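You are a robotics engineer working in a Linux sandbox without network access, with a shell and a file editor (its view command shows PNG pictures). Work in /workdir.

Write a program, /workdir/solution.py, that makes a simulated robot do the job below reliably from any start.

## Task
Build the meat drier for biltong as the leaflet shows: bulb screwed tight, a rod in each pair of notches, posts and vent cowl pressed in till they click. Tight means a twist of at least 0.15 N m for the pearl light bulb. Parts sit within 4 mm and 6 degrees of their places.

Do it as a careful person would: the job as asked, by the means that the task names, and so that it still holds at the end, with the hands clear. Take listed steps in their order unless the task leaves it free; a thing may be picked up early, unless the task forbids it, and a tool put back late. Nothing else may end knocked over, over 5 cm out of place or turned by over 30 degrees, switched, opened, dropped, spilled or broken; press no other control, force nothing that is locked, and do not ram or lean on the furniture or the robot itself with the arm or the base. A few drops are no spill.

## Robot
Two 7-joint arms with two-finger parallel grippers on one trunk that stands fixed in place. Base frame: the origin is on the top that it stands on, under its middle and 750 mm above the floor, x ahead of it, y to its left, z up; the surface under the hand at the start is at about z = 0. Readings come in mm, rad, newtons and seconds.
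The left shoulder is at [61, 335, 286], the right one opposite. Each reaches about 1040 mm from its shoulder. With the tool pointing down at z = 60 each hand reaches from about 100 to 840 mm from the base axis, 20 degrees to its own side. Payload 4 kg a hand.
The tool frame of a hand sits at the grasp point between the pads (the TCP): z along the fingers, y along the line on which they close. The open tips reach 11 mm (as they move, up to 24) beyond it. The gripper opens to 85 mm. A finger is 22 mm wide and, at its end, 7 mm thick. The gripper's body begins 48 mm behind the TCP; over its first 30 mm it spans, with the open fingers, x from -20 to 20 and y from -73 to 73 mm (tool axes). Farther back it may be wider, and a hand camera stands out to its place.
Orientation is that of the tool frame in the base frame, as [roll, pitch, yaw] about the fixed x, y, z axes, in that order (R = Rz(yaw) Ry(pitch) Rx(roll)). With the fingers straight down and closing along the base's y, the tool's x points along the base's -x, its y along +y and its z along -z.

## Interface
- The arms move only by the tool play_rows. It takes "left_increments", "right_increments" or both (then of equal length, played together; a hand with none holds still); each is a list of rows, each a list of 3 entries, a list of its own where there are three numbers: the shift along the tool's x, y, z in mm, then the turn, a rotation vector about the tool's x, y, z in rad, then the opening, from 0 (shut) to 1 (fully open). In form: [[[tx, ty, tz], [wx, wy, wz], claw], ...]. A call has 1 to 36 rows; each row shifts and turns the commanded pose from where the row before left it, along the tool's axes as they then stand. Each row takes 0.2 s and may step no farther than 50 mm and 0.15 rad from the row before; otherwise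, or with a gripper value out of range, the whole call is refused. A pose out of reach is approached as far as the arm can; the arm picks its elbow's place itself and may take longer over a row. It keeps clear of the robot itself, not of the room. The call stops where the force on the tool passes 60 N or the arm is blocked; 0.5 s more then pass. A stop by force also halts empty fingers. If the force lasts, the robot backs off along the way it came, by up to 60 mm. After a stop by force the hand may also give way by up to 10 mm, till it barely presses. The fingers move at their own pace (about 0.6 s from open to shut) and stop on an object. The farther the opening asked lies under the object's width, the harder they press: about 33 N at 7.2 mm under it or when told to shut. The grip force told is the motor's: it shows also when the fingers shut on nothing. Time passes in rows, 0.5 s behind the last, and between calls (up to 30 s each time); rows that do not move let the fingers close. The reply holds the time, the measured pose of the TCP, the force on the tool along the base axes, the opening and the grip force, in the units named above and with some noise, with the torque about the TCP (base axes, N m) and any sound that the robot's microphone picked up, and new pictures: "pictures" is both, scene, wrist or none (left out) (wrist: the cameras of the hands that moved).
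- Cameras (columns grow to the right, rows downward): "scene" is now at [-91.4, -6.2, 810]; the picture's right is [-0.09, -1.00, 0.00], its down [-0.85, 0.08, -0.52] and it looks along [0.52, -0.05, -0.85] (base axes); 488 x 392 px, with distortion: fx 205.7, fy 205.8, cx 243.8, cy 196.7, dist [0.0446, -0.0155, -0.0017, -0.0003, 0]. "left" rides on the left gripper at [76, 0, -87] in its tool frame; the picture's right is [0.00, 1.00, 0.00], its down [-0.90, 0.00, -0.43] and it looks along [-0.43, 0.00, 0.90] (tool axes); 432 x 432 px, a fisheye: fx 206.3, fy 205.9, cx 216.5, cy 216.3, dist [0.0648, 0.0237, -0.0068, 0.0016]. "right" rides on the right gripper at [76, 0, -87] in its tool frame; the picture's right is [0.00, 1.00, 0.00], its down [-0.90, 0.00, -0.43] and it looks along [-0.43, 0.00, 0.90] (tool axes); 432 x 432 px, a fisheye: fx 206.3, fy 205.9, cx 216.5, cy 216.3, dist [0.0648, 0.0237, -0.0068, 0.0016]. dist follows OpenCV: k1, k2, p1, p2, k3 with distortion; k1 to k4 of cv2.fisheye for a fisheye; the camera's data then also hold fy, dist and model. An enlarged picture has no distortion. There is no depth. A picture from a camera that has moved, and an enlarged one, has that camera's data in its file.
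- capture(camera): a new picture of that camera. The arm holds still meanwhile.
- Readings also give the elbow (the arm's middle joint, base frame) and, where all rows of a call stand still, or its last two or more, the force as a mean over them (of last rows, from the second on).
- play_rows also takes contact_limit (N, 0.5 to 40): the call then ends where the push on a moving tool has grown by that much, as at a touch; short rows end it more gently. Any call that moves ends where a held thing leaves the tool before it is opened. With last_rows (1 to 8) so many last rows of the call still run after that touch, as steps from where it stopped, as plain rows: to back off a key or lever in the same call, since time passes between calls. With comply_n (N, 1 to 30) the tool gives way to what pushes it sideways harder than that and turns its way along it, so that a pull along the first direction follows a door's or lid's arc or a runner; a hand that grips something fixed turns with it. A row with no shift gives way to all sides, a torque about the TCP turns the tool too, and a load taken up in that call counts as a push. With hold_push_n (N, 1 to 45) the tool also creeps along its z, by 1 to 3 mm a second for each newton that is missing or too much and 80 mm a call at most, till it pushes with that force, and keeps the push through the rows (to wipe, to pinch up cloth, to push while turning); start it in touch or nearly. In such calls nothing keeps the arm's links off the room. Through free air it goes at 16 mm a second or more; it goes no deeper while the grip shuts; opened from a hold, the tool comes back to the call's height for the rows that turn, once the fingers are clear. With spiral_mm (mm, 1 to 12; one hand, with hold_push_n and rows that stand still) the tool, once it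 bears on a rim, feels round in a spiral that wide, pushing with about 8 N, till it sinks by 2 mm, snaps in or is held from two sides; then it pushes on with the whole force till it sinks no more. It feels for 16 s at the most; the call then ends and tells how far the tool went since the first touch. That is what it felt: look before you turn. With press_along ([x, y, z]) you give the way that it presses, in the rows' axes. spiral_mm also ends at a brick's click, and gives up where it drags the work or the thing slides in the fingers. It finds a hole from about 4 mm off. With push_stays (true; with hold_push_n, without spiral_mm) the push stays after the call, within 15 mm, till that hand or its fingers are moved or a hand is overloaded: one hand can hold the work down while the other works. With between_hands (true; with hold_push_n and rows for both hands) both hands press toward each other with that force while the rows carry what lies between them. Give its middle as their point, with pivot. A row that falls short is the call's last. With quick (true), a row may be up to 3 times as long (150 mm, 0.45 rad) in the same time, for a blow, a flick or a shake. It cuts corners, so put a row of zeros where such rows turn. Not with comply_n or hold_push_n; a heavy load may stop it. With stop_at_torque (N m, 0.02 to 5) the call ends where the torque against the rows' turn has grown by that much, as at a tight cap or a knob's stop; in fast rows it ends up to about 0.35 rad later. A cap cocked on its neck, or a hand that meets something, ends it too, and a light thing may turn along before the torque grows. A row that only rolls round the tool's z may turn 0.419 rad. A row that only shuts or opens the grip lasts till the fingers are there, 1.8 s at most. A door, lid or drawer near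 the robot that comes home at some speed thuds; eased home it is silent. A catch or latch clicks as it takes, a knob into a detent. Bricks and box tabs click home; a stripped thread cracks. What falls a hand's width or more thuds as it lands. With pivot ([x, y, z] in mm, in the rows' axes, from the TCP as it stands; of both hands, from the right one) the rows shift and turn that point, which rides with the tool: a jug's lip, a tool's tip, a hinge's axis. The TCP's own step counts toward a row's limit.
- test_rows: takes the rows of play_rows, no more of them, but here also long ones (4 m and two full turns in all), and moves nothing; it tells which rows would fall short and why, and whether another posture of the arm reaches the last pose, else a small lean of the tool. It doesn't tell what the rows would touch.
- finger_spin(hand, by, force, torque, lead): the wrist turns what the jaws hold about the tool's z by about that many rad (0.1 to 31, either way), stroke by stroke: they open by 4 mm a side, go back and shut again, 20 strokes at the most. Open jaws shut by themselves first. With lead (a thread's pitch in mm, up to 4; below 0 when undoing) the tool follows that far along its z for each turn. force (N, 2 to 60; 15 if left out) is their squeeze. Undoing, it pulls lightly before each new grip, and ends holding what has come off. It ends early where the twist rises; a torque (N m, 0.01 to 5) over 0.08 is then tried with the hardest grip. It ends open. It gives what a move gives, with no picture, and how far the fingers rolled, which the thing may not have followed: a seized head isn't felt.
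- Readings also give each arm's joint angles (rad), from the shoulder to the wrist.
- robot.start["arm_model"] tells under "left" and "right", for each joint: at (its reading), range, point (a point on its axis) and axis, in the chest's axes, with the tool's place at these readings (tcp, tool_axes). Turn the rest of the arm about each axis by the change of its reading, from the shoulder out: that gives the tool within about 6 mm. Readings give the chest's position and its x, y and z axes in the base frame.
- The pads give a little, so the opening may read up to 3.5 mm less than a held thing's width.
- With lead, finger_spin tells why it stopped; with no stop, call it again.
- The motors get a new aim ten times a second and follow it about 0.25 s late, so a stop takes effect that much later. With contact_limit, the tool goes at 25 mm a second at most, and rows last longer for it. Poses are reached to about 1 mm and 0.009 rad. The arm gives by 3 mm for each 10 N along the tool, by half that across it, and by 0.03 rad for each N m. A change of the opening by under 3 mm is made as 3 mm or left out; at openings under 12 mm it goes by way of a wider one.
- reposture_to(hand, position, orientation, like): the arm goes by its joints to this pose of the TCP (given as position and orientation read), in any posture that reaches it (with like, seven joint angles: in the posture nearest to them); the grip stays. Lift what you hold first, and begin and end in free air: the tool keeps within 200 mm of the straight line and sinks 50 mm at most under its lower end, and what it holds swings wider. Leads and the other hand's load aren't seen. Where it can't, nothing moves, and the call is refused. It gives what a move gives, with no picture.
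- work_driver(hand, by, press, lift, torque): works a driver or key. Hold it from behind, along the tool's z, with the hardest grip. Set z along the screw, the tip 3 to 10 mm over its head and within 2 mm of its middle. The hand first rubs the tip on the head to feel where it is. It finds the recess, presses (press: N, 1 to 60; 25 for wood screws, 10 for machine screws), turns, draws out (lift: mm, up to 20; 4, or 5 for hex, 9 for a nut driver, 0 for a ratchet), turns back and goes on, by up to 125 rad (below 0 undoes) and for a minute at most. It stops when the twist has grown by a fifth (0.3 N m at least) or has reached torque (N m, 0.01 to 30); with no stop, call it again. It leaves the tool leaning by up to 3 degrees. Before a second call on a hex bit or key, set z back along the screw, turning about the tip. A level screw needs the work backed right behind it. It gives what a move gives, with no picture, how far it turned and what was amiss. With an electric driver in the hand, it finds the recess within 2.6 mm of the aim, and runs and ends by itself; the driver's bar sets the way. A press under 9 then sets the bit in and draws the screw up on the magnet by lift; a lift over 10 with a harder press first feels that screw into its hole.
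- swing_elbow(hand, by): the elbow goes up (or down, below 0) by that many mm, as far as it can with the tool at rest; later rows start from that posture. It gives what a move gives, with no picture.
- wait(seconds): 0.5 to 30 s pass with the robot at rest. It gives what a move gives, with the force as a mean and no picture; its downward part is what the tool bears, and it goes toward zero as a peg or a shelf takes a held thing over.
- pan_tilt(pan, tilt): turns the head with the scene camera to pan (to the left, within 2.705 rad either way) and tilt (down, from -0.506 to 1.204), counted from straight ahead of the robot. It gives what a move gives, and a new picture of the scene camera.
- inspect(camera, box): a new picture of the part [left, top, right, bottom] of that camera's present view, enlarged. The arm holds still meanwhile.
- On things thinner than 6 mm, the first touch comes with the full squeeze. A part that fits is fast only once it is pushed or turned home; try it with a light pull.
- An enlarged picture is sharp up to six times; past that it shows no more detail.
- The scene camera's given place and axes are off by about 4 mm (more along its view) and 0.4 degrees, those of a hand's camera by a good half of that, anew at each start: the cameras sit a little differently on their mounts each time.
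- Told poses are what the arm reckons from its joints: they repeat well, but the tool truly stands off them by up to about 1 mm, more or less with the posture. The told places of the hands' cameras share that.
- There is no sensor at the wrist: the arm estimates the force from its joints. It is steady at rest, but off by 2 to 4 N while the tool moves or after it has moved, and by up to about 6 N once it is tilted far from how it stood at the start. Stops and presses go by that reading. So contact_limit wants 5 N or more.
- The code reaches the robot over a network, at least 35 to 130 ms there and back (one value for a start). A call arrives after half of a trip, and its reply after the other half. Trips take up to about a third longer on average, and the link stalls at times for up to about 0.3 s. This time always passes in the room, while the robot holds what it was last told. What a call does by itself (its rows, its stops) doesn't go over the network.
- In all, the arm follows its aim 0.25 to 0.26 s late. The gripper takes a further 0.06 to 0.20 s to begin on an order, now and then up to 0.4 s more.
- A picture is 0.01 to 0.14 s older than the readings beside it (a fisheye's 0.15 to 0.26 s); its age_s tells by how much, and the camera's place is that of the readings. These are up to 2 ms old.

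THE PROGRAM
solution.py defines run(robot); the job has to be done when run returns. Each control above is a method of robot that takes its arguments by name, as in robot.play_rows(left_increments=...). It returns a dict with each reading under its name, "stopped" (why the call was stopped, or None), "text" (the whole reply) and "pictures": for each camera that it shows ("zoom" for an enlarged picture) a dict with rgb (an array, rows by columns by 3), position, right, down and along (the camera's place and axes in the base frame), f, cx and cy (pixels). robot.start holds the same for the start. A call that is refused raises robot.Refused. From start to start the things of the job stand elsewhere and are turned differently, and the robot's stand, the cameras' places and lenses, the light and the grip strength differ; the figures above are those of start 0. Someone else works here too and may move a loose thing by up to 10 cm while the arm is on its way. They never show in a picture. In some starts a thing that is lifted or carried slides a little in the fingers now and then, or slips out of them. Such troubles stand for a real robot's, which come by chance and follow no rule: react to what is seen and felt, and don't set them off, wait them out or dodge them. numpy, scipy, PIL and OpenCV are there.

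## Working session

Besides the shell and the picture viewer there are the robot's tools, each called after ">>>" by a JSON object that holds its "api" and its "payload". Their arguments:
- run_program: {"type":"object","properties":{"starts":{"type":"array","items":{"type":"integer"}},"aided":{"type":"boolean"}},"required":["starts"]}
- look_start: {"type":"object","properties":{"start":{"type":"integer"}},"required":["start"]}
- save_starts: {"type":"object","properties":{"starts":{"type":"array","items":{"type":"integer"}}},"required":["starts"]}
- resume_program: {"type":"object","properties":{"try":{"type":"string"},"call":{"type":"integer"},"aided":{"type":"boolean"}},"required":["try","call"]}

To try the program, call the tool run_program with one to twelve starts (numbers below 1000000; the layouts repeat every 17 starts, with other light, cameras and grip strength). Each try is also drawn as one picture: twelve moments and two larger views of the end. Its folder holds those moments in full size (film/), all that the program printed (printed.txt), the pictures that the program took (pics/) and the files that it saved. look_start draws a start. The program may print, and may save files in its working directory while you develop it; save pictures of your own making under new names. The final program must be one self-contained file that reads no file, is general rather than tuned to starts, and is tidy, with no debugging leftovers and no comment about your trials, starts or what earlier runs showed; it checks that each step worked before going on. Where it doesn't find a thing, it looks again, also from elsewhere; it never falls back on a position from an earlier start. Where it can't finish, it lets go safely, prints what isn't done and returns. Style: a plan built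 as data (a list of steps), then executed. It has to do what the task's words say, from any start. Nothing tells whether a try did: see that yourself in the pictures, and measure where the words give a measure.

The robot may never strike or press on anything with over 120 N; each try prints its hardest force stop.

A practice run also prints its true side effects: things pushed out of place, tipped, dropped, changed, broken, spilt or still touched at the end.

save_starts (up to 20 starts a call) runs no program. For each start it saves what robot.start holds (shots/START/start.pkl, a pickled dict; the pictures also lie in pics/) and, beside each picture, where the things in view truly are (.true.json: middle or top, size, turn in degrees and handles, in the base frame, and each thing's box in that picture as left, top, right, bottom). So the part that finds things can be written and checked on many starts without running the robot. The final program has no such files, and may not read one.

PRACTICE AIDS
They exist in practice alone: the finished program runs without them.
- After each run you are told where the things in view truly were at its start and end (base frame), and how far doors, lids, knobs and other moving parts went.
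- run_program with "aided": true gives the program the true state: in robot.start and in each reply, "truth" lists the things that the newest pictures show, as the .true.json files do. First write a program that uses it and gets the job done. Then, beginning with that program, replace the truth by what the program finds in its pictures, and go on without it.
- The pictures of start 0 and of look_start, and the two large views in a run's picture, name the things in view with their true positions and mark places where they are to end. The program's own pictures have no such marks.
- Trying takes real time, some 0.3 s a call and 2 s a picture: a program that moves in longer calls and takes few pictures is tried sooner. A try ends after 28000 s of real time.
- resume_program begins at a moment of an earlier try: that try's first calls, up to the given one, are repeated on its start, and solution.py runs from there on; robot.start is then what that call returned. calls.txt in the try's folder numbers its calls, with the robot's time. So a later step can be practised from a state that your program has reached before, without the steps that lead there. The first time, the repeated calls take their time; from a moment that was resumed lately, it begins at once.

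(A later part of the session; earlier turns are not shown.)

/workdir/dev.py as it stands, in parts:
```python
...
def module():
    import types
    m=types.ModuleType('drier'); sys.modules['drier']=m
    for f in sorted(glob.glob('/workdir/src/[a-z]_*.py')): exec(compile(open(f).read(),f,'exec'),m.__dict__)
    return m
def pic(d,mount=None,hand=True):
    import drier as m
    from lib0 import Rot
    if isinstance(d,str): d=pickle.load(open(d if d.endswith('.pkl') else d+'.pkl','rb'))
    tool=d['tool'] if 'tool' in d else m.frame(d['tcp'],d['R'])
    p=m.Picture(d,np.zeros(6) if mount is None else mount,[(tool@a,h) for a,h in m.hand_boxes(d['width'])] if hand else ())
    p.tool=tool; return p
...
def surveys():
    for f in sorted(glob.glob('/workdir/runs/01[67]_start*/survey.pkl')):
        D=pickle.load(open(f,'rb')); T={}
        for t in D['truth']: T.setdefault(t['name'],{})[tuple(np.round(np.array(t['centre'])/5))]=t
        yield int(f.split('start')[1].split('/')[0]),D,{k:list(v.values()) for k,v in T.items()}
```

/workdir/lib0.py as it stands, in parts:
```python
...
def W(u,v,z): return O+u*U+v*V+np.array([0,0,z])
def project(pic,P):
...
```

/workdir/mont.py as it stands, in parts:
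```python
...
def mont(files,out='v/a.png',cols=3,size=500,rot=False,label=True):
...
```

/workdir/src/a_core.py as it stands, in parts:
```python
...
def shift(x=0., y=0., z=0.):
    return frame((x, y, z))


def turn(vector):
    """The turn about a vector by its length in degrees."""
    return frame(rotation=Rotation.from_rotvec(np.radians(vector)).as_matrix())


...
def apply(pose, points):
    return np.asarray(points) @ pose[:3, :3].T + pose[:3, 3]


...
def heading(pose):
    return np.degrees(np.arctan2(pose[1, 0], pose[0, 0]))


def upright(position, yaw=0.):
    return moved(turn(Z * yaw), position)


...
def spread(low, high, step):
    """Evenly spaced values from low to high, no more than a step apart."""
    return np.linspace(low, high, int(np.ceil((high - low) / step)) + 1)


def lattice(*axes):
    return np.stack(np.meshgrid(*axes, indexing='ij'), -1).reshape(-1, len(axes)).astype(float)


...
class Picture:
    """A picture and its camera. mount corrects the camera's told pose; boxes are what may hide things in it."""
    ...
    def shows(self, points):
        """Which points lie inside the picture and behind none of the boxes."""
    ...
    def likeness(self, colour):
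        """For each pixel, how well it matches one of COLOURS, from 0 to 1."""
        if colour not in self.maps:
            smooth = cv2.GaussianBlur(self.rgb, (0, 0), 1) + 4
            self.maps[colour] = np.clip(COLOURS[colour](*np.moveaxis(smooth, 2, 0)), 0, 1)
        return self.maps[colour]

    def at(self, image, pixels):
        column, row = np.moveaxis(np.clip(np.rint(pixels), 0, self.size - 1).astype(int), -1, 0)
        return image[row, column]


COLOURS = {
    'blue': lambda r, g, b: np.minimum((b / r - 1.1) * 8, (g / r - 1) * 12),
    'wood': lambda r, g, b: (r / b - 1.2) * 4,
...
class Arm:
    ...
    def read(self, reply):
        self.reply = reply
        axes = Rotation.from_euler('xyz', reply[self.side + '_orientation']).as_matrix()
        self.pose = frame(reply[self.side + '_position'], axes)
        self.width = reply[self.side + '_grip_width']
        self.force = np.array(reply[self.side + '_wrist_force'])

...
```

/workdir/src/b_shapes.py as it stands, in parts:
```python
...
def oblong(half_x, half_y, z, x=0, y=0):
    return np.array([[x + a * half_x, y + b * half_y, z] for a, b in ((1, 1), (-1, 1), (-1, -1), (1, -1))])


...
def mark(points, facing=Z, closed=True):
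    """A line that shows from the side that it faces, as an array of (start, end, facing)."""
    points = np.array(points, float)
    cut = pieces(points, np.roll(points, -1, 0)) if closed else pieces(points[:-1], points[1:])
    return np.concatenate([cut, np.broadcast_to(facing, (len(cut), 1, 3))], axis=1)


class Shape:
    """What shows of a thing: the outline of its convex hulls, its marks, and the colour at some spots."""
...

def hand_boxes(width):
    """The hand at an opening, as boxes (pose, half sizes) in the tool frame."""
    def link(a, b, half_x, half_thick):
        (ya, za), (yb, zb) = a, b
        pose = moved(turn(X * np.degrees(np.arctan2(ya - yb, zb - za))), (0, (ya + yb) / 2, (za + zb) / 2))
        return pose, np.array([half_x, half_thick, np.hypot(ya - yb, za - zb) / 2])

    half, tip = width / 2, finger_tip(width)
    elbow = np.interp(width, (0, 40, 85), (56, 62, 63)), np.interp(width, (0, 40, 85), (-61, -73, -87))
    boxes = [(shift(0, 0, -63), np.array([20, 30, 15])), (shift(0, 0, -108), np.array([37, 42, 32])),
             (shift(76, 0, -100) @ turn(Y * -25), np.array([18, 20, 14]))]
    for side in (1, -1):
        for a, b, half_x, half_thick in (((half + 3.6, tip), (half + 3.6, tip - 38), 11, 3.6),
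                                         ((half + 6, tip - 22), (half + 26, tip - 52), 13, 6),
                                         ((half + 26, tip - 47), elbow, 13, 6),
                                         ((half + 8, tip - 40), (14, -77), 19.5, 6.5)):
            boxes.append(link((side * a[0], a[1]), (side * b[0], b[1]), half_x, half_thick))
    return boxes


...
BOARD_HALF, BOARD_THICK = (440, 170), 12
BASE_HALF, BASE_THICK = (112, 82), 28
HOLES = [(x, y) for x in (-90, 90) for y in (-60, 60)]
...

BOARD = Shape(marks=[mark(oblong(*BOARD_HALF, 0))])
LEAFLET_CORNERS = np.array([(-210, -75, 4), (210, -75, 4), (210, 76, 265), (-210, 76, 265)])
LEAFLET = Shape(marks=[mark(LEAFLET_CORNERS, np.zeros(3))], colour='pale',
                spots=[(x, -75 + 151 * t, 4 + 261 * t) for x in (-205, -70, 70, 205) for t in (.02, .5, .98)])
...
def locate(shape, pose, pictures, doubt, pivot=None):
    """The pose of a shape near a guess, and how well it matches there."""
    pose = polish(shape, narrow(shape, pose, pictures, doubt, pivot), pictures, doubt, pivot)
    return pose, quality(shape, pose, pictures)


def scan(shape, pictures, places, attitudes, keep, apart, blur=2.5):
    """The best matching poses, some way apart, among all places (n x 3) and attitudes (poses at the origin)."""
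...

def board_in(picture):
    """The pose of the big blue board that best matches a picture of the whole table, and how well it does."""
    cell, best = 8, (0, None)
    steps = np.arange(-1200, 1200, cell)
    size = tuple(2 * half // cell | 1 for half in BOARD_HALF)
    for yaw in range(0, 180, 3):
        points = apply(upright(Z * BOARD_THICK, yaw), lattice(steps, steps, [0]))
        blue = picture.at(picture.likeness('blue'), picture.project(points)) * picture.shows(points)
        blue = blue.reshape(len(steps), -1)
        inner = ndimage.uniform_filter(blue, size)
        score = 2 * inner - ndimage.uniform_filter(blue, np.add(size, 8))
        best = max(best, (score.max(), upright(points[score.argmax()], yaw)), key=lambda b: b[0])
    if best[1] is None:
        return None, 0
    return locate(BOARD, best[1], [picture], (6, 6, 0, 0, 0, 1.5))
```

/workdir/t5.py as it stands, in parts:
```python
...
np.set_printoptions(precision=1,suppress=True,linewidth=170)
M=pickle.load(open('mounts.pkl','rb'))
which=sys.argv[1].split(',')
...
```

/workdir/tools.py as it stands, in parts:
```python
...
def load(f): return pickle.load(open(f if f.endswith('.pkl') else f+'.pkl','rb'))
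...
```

View /workdir/v/a.png

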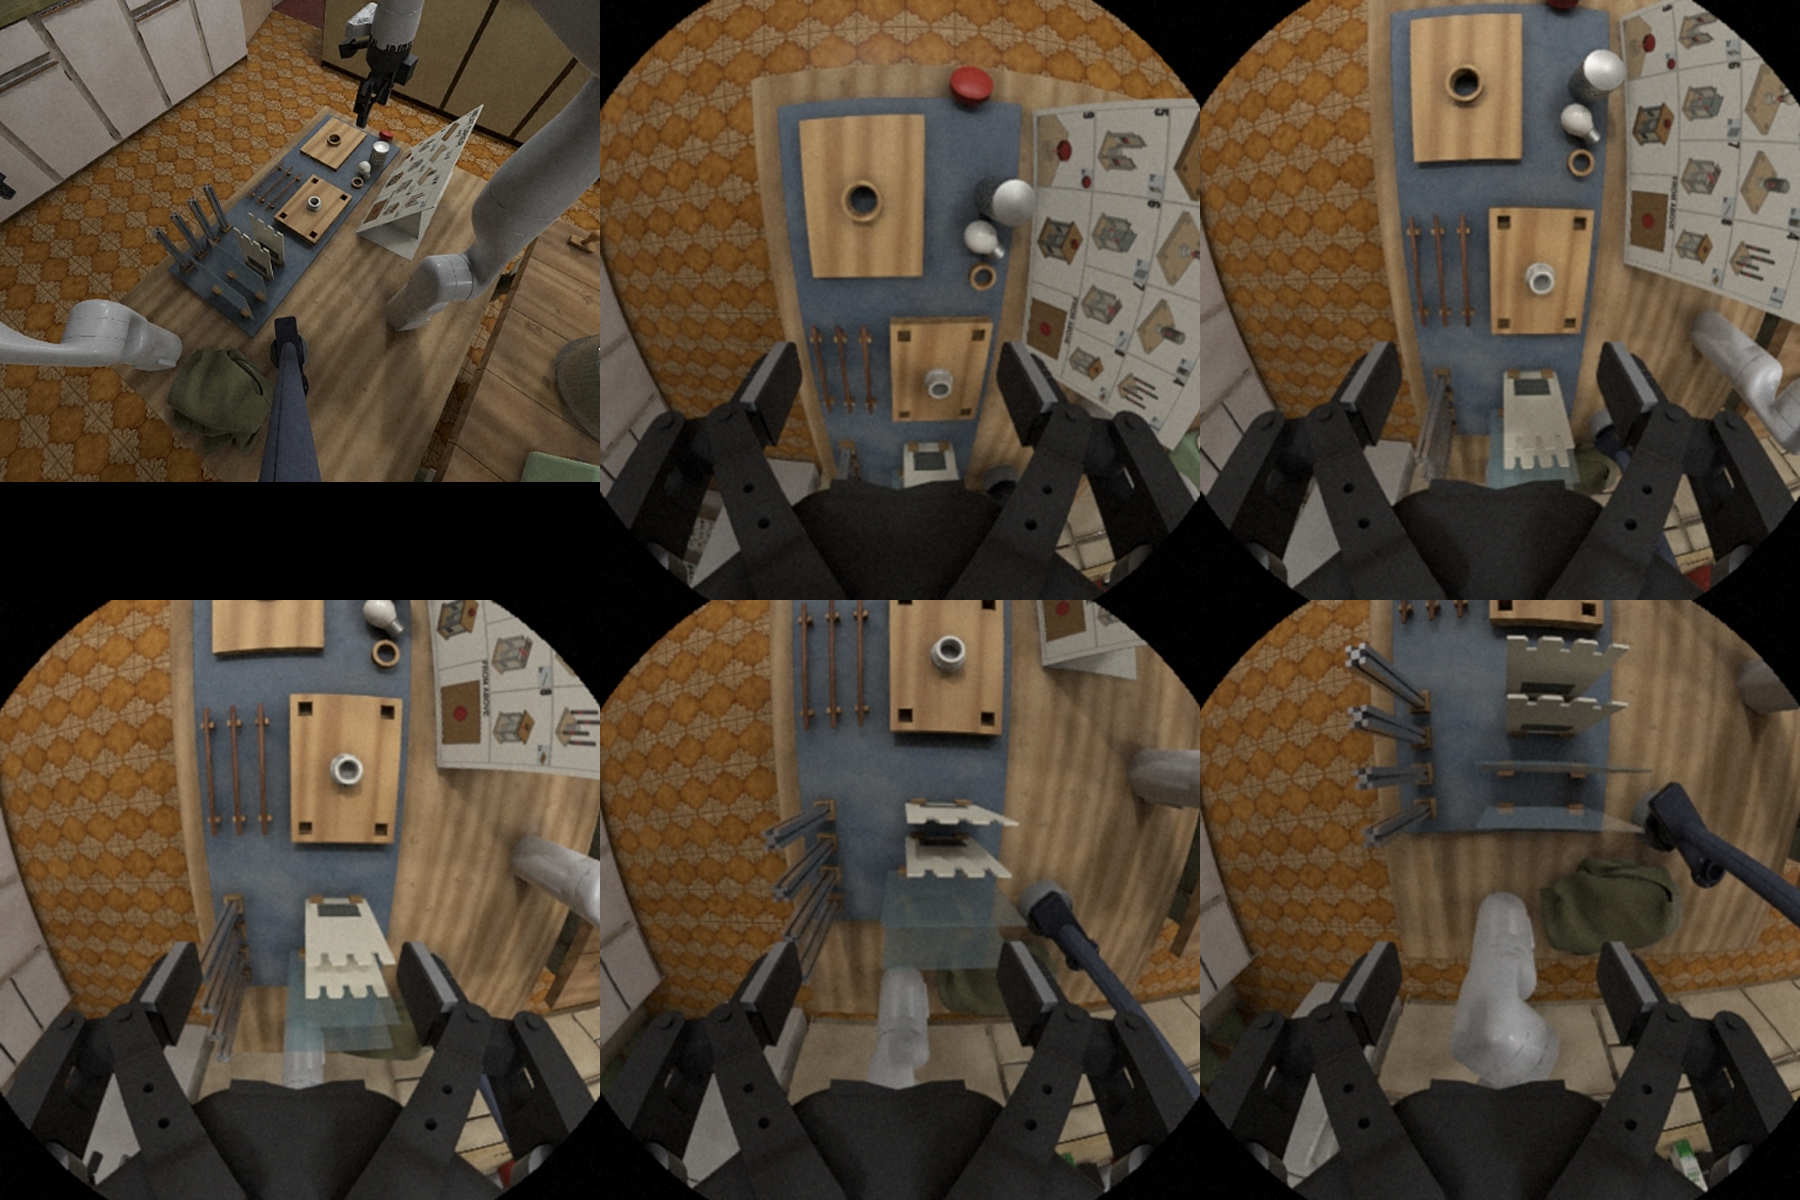

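View /workdir/v/b.png

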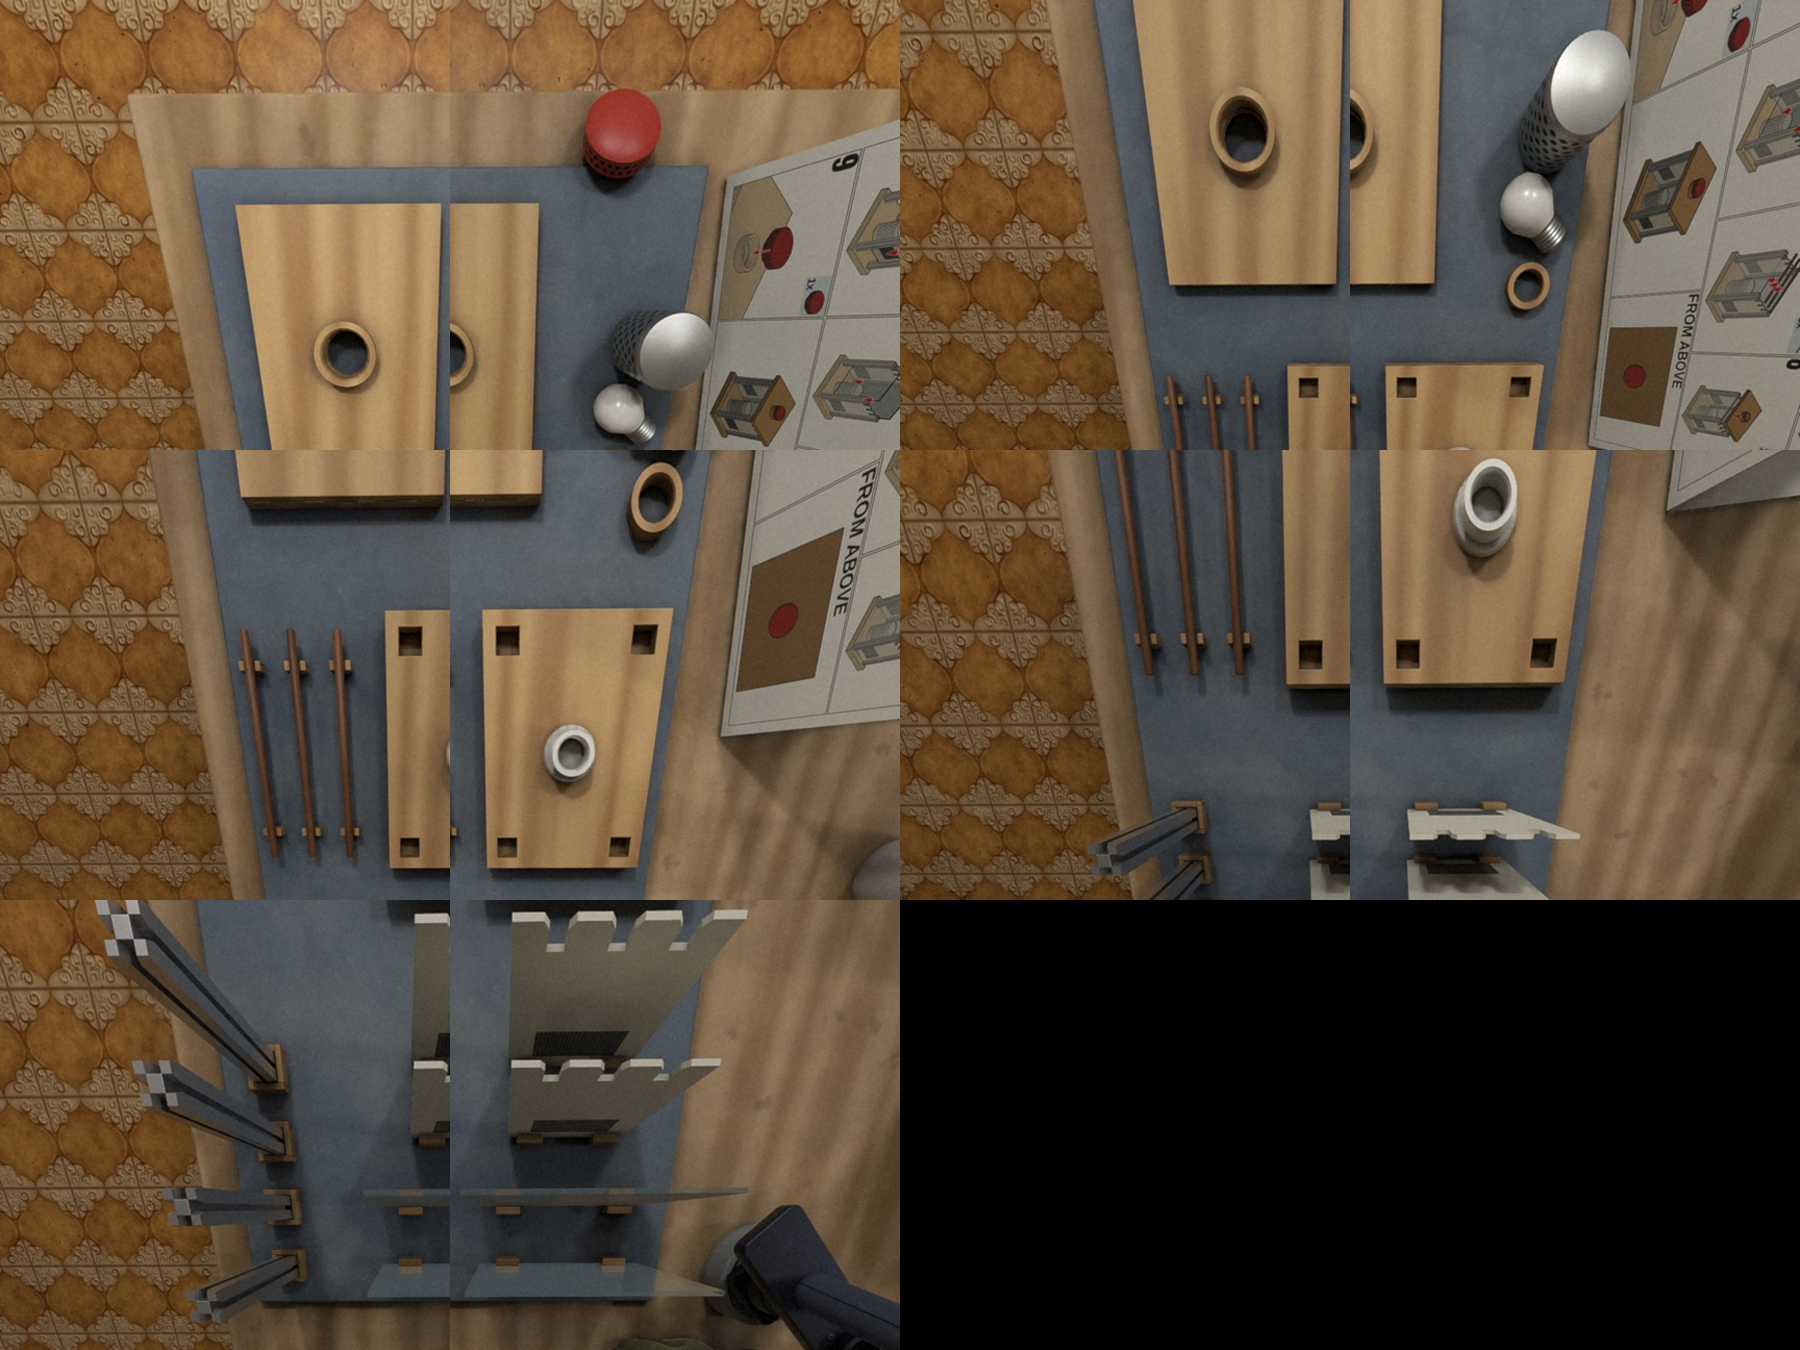

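```bash
cd /workdir; cat > v2.py <<'E'
import dev,mont,sys,pickle; dev.module()
from drier import *
from lib0 import W
M=pickle.load(open('mounts.pkl','rb'))
def ortho(p,u0,u1,v0,v1,z,k=5):
    board=upright(W(0,0,0),135)
    us=np.arange(u0,u1,1/k); vs=np.arange(v0,v1,1/k)
    px=p.project(apply(board,lattice(us,vs,[z]))).reshape(len(us),len(vs),2).astype(np.float32)
    im=np.clip(cv2.remap(p.rgb,px[...,0],px[...,1],cv2.INTER_CUBIC)[...,::-1]*1.6,0,255).astype(np.uint8).copy()
    for u in range(int(np.ceil(u0/10))*10,u1,10):
        y=int((u-u0)*k); cv2.line(im,(0,y),(8,y),(0,255,255)); 
        if u%20==0: cv2.putText(im,str(u),(9,y+4),0,.4,(0,255,255))
    for v in range(int(np.ceil(v0/10))*10,v1,10):
        x=int((v-v0)*k); cv2.line(im,(x,0),(x,8),(0,255,255))
        if v%20==0: cv2.putText(im,str(v),(x-10,20),0,.4,(0,255,255))
    return im
for s,D,T in dev.surveys():
    if s!=22+5: continue
    print(D['s0']['along'],D['s0z0']['along'],D['s0z0']['f'],D['s0z0']['cx'],D['s0z0']['cy'])
    P={k:dev.pic(D[k],M[s][0]) for k in D if k[0]=='s' and 'z' in k}
    ims=[ortho(P['s4z0'],260,420,-170,-80,36,4),ortho(P['s4z1'],260,420,-20,140,27,4),ortho(P['s2z0'],-110,110,-170,-40,28,3),
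         ortho(P['s3z0'],180,300,-170,-80,36,4),ortho(P['s3z1'],180,300,-20,140,27,4),ortho(P['s3z0'],20,120,-170,-40,28,5)]
    mont.mont(ims,cols=3,size=640)
E
python3 v2.py; cat shots/0/pics/000_scene.true.json | head -c 1500; python3 - <<'E'
import pickle
d=pickle.load(open('/workdir/shots/0/start.pkl','rb'))
print(d.keys()); print(d['arm_model']['right'])
E
```

```text
[-0.3043  0.3068 -0.9018] [-0.304   0.3068 -0.902 ] 392.2 386.3 482.1
{"time_s": 0.0, "things": [{"name": "bulb guard", "centre": [598.0, -371.0, 59.0], "size": [57.0, 57.0, 94.0], "yaw": 135.0, "tilt": 0, "foot_top_z": [12.0, 106.0], "box": [297, 142, 313, 163]}, {"name": "end panel", "centre": [285.0, 19.0, 111.0], "size": [3.0, 110.0, 198.0], "yaw": 135.0, "tilt": 2, "foot_top_z": [12.0, 210.0], "box": [215, 186, 240, 228]}, {"name": "clear side pane", "centre": [203.0, 101.0, 111.0], "size": [3.0, 170.0, 198.0], "yaw": 135.0, "tilt": 2, "foot_top_z": [12.0, 210.0], "box": [185, 204, 226, 254]}, {"name": "end panel", "centre": [246.0, 58.0, 111.0], "size": [3.0, 110.0, 198.0], "yaw": 135.0, "tilt": 2, "foot_top_z": [12.0, 210.0], "box": [204, 197, 230, 237]}, {"name": "clear side pane", "centre": [161.0, 143.0, 111.0], "size": [3.0, 170.0, 198.0], "yaw": 135.0, "tilt": 2, "foot_top_z": [12.0, 210.0], "box": [172, 217, 215, 267]}, {"name": "hanging rod", "centre": [527.0, -52.0, 28.0], "size": [204.0, 8.0, 8.0], "yaw": 135.0, "tilt": 15, "foot_top_z": [23.0, 33.0], "box": [227, 159, 255, 186]}, {"name": "hanging rod", "centre": [557.0, -22.0, 28.0], "size": [204.0, 8.0, 8.0], "yaw": 135.0, "tilt": 15, "foot_top_z": [23.0, 33.0], "box": [221, 155, 249, 181]}, {"name": "hanging rod", "centre": [587.0, 7.0, 28.0], "size": [204.0, 8.0, 8.0], "yaw": 135.0, "tilt": 15, "foot_top_z": [23.0, 33.0], "box":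 [214, 151, 242, 176]}, {"name": "drier lid", "centre": [775.0, -280.0, 29.0], "size": [224.0, 164.0, 33.0], "yaw": 153.0, "tilt": 0, "foot_top_z": dict_keys(['stopped', 'text', 't', 'left_position', 'left_orientation', 'left_wrist_force', 'left_moment', 'left_grip_width', 'left_grip_force', 'left_joint angles', 'left_elbow', 'right_position', 'right_orientation', 'right_wrist_force', 'right_moment', 'right_grip_width', 'right_grip_force', 'right_joint angles', 'right_elbow', 'chest position', 'chest axes', 'head pan, tilt', 'pictures', 'arm_model'])
{'at': [-0.67125, 0.57334, -1.30359, 1.58022, 0.55851, 1.41808, 2.46266], 'range': [[-3.05433, 3.05433], [-2.19911, 2.19911], [-3.05433, 3.05433], [0.03491, 2.53073], [-3.05433, 3.05433], [-2.04204, 2.04204], [-3.05433, 3.05433]], 'point': [[60.0, -330.0, -128.3], [56.7, -334.2, 0.0], [142.0, -410.2, 176.8], [228.4, -476.6, 356.9], [385.8, -342.8, 328.7], [467.2, -276.9, 312.7], [467.3, -276.8, 145.2]], 'axis': [[0.0, 0.0, 1.0], [0.622, 0.783, 0.0], [-0.4247, 0.3374, -0.8401], [-0.4703, 0.7108, 0.5232], [-0.7696, -0.6204, 0.1511], [-0.6277, 0.7784, -0.0008], [-0.0013, 0.0, 1.0]], 'slides': [False, False, False, False, False, False, False], 'tcp': [467.5, -276.8, 3.2], 'tool_axes': [[-1.0, 0.0003, -0.0013], [0.0003, 1.0, 0.0], [0.0013, 0.0, -1.0]]}
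```

View /workdir/v/a.png

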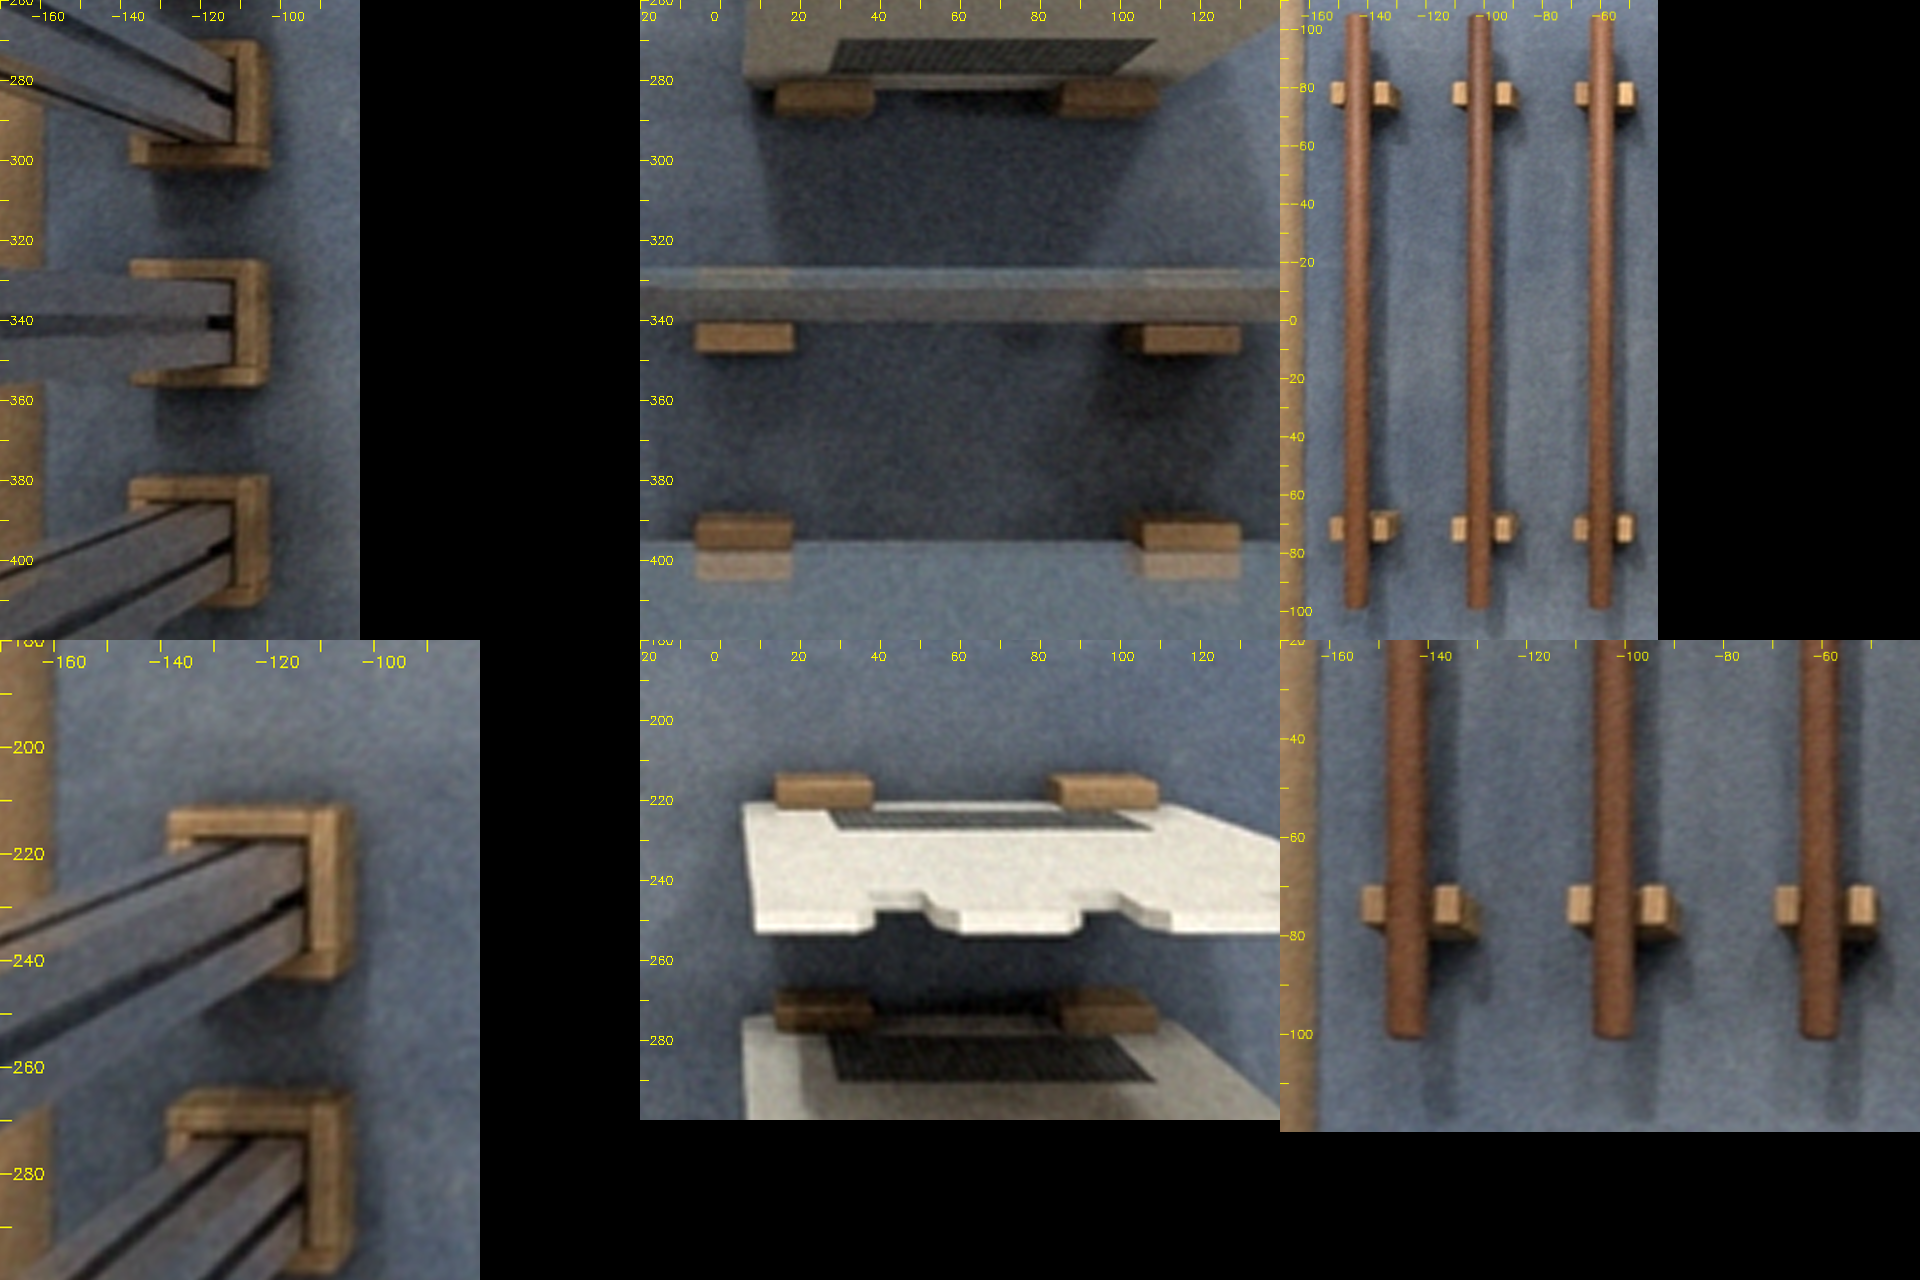

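```bash
cd /workdir; python3 - <<'E'
import re
s=open('src/b_shapes.py').read()
s=s.replace("""BOARD = Shape(marks=[mark(oblong(*BOARD_HALF, 0))])
""","""BOARD = Shape(marks=[mark(oblong(*BOARD_HALF, 0))] + [mark(oblong(16, 16, 24, x, y)) for x, y in STANDS]
              + [mark(oblong(4, 9, 16, x + a, y)) for x, y in CRADLES for a in (-73, 73)])
""")
s=s.replace("""BASE_HALF, BASE_THICK =""","""STANDS = [(x, -125) for x in (230, 286, 342, 398)]
END_RACKS, PANE_RACKS = [(225, 60), (280, 60)], [(340, 60), (400, 60)]
CRADLES = [(0, y) for y in (-61, -103, -145)]
BASE_HALF, BASE_THICK =""")
s=s[:s.index('def board_in')]+'''def board_in(picture):
    """The rough pose of the big blue board that best matches a picture of the whole table."""
    cell, best = 10, (-np.inf, None)
    steps = np.arange(-1200, 1200, cell)
    size = tuple(2 * half // cell | 1 for half in BOARD_HALF)
    for yaw in range(0, 180, 3):
        points = apply(upright(Z * BOARD_THICK, yaw), lattice(steps, steps, [0]))
        blue = picture.at(picture.likeness('blue'), picture.project(points)) * picture.shows(points)
        blue = blue.reshape(len(steps), -1)
        score = 1.5 * ndimage.uniform_filter(blue, size) - ndimage.uniform_filter(blue, np.add(size, 8))
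        best = max(best, (score.max(), upright(points[score.argmax()], yaw)), key=lambda b: b[0])
    return best[1]
'''
open('src/b_shapes.py','w').write(s)
s=open('src/a_core.py').read()
s=s.replace("""np.minimum((b / r - 1.1) * 8, (g / r - 1) * 12),""","""np.minimum((b / r - 1) * 8, (130 - g) / 30),""")
open('src/a_core.py','w').write(s)
E
cat > t6.py <<'E'
import dev,time,mont,pickle,sys; dev.module()
from drier import *
from lib0 import W
np.set_printoptions(precision=1,suppress=True,linewidth=170)
ims=[]
true=upright(W(0,0,12),135)
for s,D,T in dev.surveys():
    p=dev.pic(D['scene'],hand=False); b=board_in(p)
    fish=[dev.pic(D[f's{k}']) for k in range(5)]
    R=[locate(BOARD,b@turn(Z*a),fish,(12,12,0,0,0,2)) for a in (0,180)]
    print(s,b[:2,3]-true[:2,3],heading(b),[(p_[:2,3]-true[:2,3],round(heading(p_),1),round(q,2)) for p_,q in R])
    ims.append((np.dstack([p.likeness('blue')]*3)*255).astype(np.uint8))
mont.mont(ims,cols=4,size=400)
for k in range(17):
    d=pickle.load(open(f'shots/{k}/start.pkl','rb')); b=board_in(Picture(d['pictures']['scene'])); print(k,b[:2,3]-true[:2,3],heading(b),end='; ')
E
python3 t6.py
```

```text
18 [-359.6  148.3] 6.000000000000001 [(array([-366.9,  158.3]), np.float64(6.0), np.float64(-0.02)), (array([-336.5,  169.1]), np.float64(-177.4), np.float64(-0.0))]
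20 [-8.2 -0.9] 132.0 [(array([ 1.1, -1.6]), np.float64(134.8), np.float64(0.43)), (array([ 1. , -1.6]), np.float64(-45.2), np.float64(0.4))]
21 [ -9. -15.] 132.0 [(array([-1.3,  0.7]), np.float64(134.9), np.float64(0.39)), (array([-1.6,  0.9]), np.float64(-45.1), np.float64(0.38))]
22 [3.2 3. ] 135.0 [(array([ 3.7, -2.5]), np.float64(135.2), np.float64(0.45)), (array([ 3.7, -2.4]), np.float64(-44.8), np.float64(0.43))]
24 [17.3  3. ] 135.0 [(array([-2.3,  1.7]), np.float64(134.9), np.float64(0.42)), (array([-1.5,  2.4]), np.float64(-44.8), np.float64(0.42))]
27 [10.3 10. ] 135.0 [(array([-0.5, -1.5]), np.float64(134.9), np.float64(0.42)), (array([-0.7, -1.3]), np.float64(-45.1), np.float64(0.42))]
28 [31.5  3. ] 135.0 [(array([ 2.1, -2.4]), np.float64(135.0), np.float64(0.41)), (array([ 3. , -3.5]), np.float64(-45.0), np.float64(0.42))]
29 [10.3 -4.1] 135.0 [(array([-1.6,  2.3]), np.float64(135.1), np.float64(0.45)), (array([-1.6,  2.4]), np.float64(-44.9), np.float64(0.44))]
30 [10.3 -4.1] 135.0 [(array([-1.1, -1.2]), np.float64(134.6), np.float64(0.38)), (array([-1.1, -1.2]), np.float64(-45.3), np.float64(0.4))]
32 [10.3 10. ] 135.0 [(array([ 7.7, -6. ]), np.float64(134.9), np.float64(0.37)), (array([ 3.2, -1.6]), np.float64(-45.1), np.float64(0.4))]
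33 [17.3  3. ] 135.0 [(array([ 0.8, -1.6]), np.float64(134.8), np.float64(0.4)), (array([ 4.8, -5.7]), np.float64(-45.2), np.float64(0.4))]
0 [10.3 -4.1] 135.0; 1 [10.3 -4.1] 135.0; 2 [17.3  3. ] 135.0; 3 [-15.7  -7.6] 132.0; 4 [10.3 10. ] 135.0; 5 [10.3 -4.1] 135.0; 6 [17.3  3. ] 135.0; 7 [-8.2 -0.9] 132.0; 8 [ 10.3 -18.2] 135.0; 9 [ 17.3 -11.2] 135.0; 10 [10.3 -4.1] 135.0; 11 [17.3  3. ] 135.0; 12 [ 17.3 -11.2] 135.0; 13 [10.3 -4.1] 135.0; 14 [17.3  3. ] 135.0; 15 [-404.7  154.9] 0.0; 16 [-1.5 -8.3] 132.0; 
```

View /workdir/v/a.png

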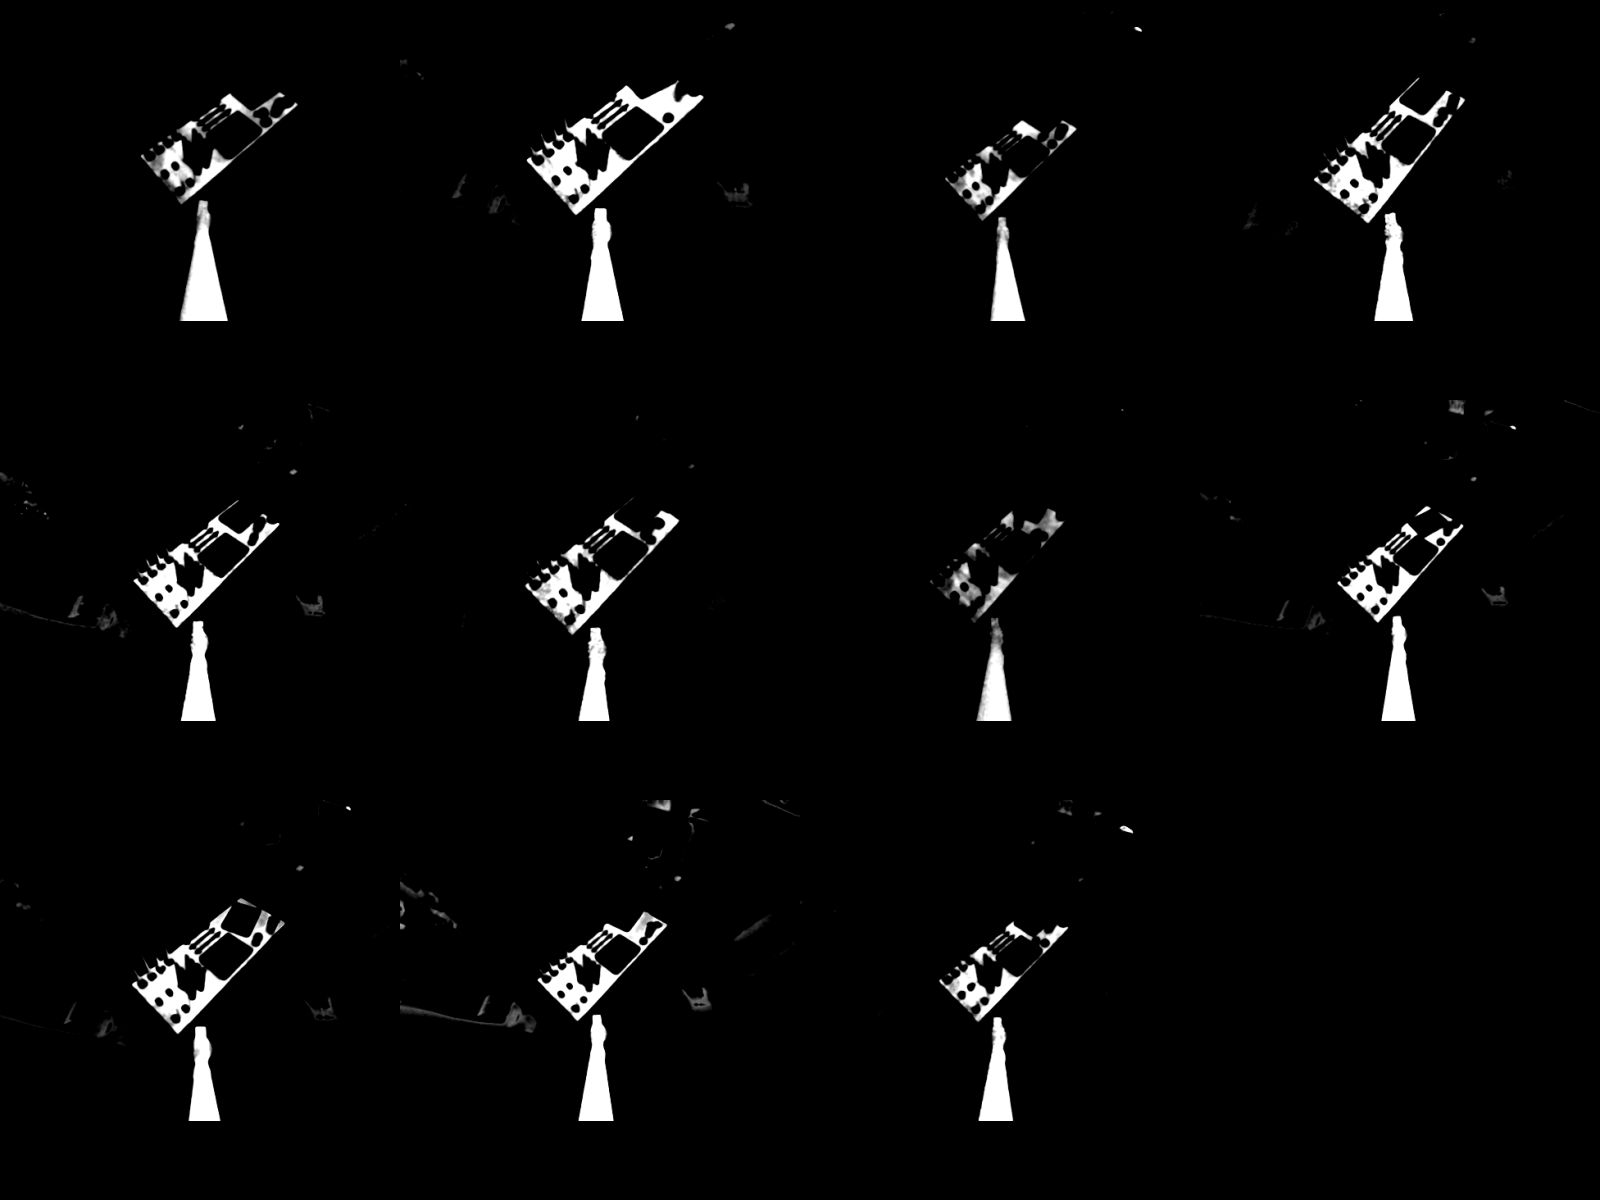

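```bash
cd /workdir; python3 - <<'E'
s=open('src/b_shapes.py').read()
s=s.replace("""BOARD = Shape(marks=[mark(oblong(*BOARD_HALF, 0))] + [mark(oblong(16, 16, 24, x, y)) for x, y in STANDS]
              + [mark(oblong(4, 9, 16, x + a, y)) for x, y in CRADLES for a in (-73, 73)])
""","""BOARD = Shape(marks=[mark(oblong(*BOARD_HALF, 0))])
FIXTURES = Shape(marks=[mark(oblong(a, b, top, x, y)) for x, y, a, b, top in BLOCKS])
""")
s=s.replace("""BASE_HALF, BASE_THICK =""","""BLOCKS = ([(x, y, 16, 16, 24) for x, y in STANDS] + [(x + a, y, 4, 9, 18) for x, y in CRADLES for a in (-73, 73)]
          + [(x + a, y + side * b, 3, 12, 15) for racks, b in ((END_RACKS, 35.5), (PANE_RACKS, 56))
             for x, y in racks for a in (-5, 5) for side in (-1, 1)])
BASE_HALF, BASE_THICK =""")
s=s.replace("""def hand_boxes(width):""","""MAST = shift(-40, 0, 380), np.array([90, 45, 380])


def hand_boxes(width):""")
open('src/b_shapes.py','w').write(s)
s=open('src/a_core.py').read()
s=s.replace("""np.minimum((b / r - 1) * 8, (130 - g) / 30),""","""np.minimum((b / r - .9) * 6, (130 - g) / 30),""")
open('src/a_core.py','w').write(s)
E
cat > t6.py <<'E'
import dev,time,mont,pickle,sys; dev.module()
from drier import *
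from lib0 import W
np.set_printoptions(precision=1,suppress=True,linewidth=170)
M=pickle.load(open('mounts.pkl','rb'))
ims=[]
true=upright(W(0,0,12),135)
for s,D,T in dev.surveys():
    p=Picture(D['scene'],boxes=[MAST]); b=board_in(p)
    fish=[dev.pic(D[f's{k}'],M[s][0]) for k in range(5)]; zo=[dev.pic(D[f's{k}z{i}'],M[s][0]) for k in range(5) for i in (0,1)]
    t0=time.time()
    b2,q=locate(BOARD,b,fish,(20,15,0,0,0,2))
    R=[locate(FIXTURES,b2@turn(Z*a),zo,(3,3,0,0,0,.3)) for a in (0,180)]
    print(s,b[:2,3]-true[:2,3],heading(b),b2[:2,3]-true[:2,3],'%.2f'%q,[(p_[:2,3]-true[:2,3],'%.1f %.2f'%(heading(p_),q)) for p_,q in R],'%.1f'%(time.time()-t0))
    t0=time.time()
    places=apply(b2,lattice(spread(-700,700,10),spread(-500,500,10),[-12]))
    P=fish+[p]
    F=scan(LEAFLET,P,places,[turn(Z*a) for a in range(0,360,6)],3,50,4) if s<21 else []
    t=T['meat drier leaflet'][0]
    for f in F:
        f,q=locate(LEAFLET,f,P,(6,6,0,0,0,3)); print('   leaf',f[:3,3]-t['centre'],'%.1f %.1f %.2f %.0fs'%(heading(f),t['yaw'],q,time.time()-t0))
for k in range(17):
    d=pickle.load(open(f'shots/{k}/start.pkl','rb')); b=board_in(Picture(d['pictures']['scene'],boxes=[MAST])); print(k,b[:2,3]-true[:2,3],round(heading(b)),end='; ')
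E
python3 t6.py
```

```text
18 [ 695.3 1284.9] 0.0 [ 622.4 1228.6] 0.11 [(array([ 622.4, 1228.6]), '-4.8 0.00'), (array([ 622.4, 1228.6]), '175.2 0.00')] 0.4
   leaf [ 917.6 1496.7 -133. ] 133.8 130.0 0.60 33s
   leaf [ 822.4 1469.5 -133. ] 134.9 130.0 0.51 33s
   leaf [ 650.7 1259.2 -133. ] -48.1 130.0 0.33 33s
20 [ 685.  1178.6] 174.0 [ 663.6 1161.1] 0.14 [(array([ 663.6, 1161.1]), '173.7 0.00'), (array([ 663.6, 1161.1]), '-6.3 0.00')] 0.3
   leaf [ 789.2 1459.4 -133. ] 136.6 135.0 0.42 32s
   leaf [ 535.8 1178.7 -133. ] -47.1 135.0 0.29 32s
   leaf [ 458.1 1108.6 -133. ] -46.1 135.0 0.15 32s
21 [ 367.6 1472.2] 102.0 [ 338.1 1513.9] 0.11 [(array([ 338.1, 1513.9]), '90.6 0.00'), (array([ 338.1, 1513.9]), '-89.4 0.00')] 0.4
22 [  232.2 -1023.4] 150.0 [  232.2 -1023.4] 0.00 [(array([  232.2, -1023.4]), '150.0 0.00'), (array([  232.2, -1023.4]), '-30.0 0.00')] 0.2
24 [   -0.3 -1017.6] 105.00000000000001 [   -2.6 -1015.5] 0.22 [(array([   -2.6, -1015.5]), '102.3 0.00'), (array([   -2.6, -1015.5]), '-77.7 0.00')] 0.3
27 [    9.4 -1015. ] 105.00000000000001 [   23.2 -1029.4] 0.22 [(array([   23.2, -1029.4]), '100.3 0.00'), (array([   23.2, -1029.4]), '-79.7 0.00')] 0.3
28 [ 888.2 -902.6] 99.0 [ 888.2 -902.6] 0.00 [(array([ 888.2, -902.6]), '99.0 0.00'), (array([ 888.2, -902.6]), '-81.0 0.00')] 0.2
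29 [  162.2 -1112.2] 147.0 [  162.2 -1112.2] 0.00 [(array([  162.2, -1112.2]), '147.0 0.00'), (array([  162.2, -1112.2]), '-33.0 0.00')] 0.2
30 [ 643.5 1305.6] 3.0000000000000004 [ 635.9 1232.3] 0.11 [(array([ 635.9, 1232.3]), '-3.5 0.00'), (array([ 635.9, 1232.3]), '176.5 0.00')] 0.4
32 [  184.  -1078.6] 147.0 [  184.  -1078.6] 0.00 [(array([  184. , -1078.6]), '147.0 0.00'), (array([  184. , -1078.6]), '-33.0 0.00')] 0.2
33 [  248.6 -1109.2] 153.0 [  248.6 -1109.2] 0.00 [(array([  248.6, -1109.2]), '153.0 0.00'), (array([  248.6, -1109.2]), '-27.0 0.00')] 0.2
0 [  431.9 -1316.5] 168; 1 [  46.4 1198.6] 78; 2 [ 814.3 1165. ] 174; 3 [ 265.9 1174.9] 30; 4 [  48. 1152.] 72; 5 [ 242.9 1118. ] 36; 6 [  54.7 1107.8] 72; 7 [ 280.9 1148.9] 30; 8 [ 641.4 1345.5] 3; 9 [ 845.5 -696.8] 9; 10 [ 814.3 1165. ] 174; 11 [  321.1 -1081.7] 162; 12 [ 878.4 1094. ] 171; 13 [ 877.3 1023.3] 171; 14 [  441.7 -1318.6] 168; 15 [ 433.9 1148.6] 15; 16 [ 888.2 1092.4] 171; 
```

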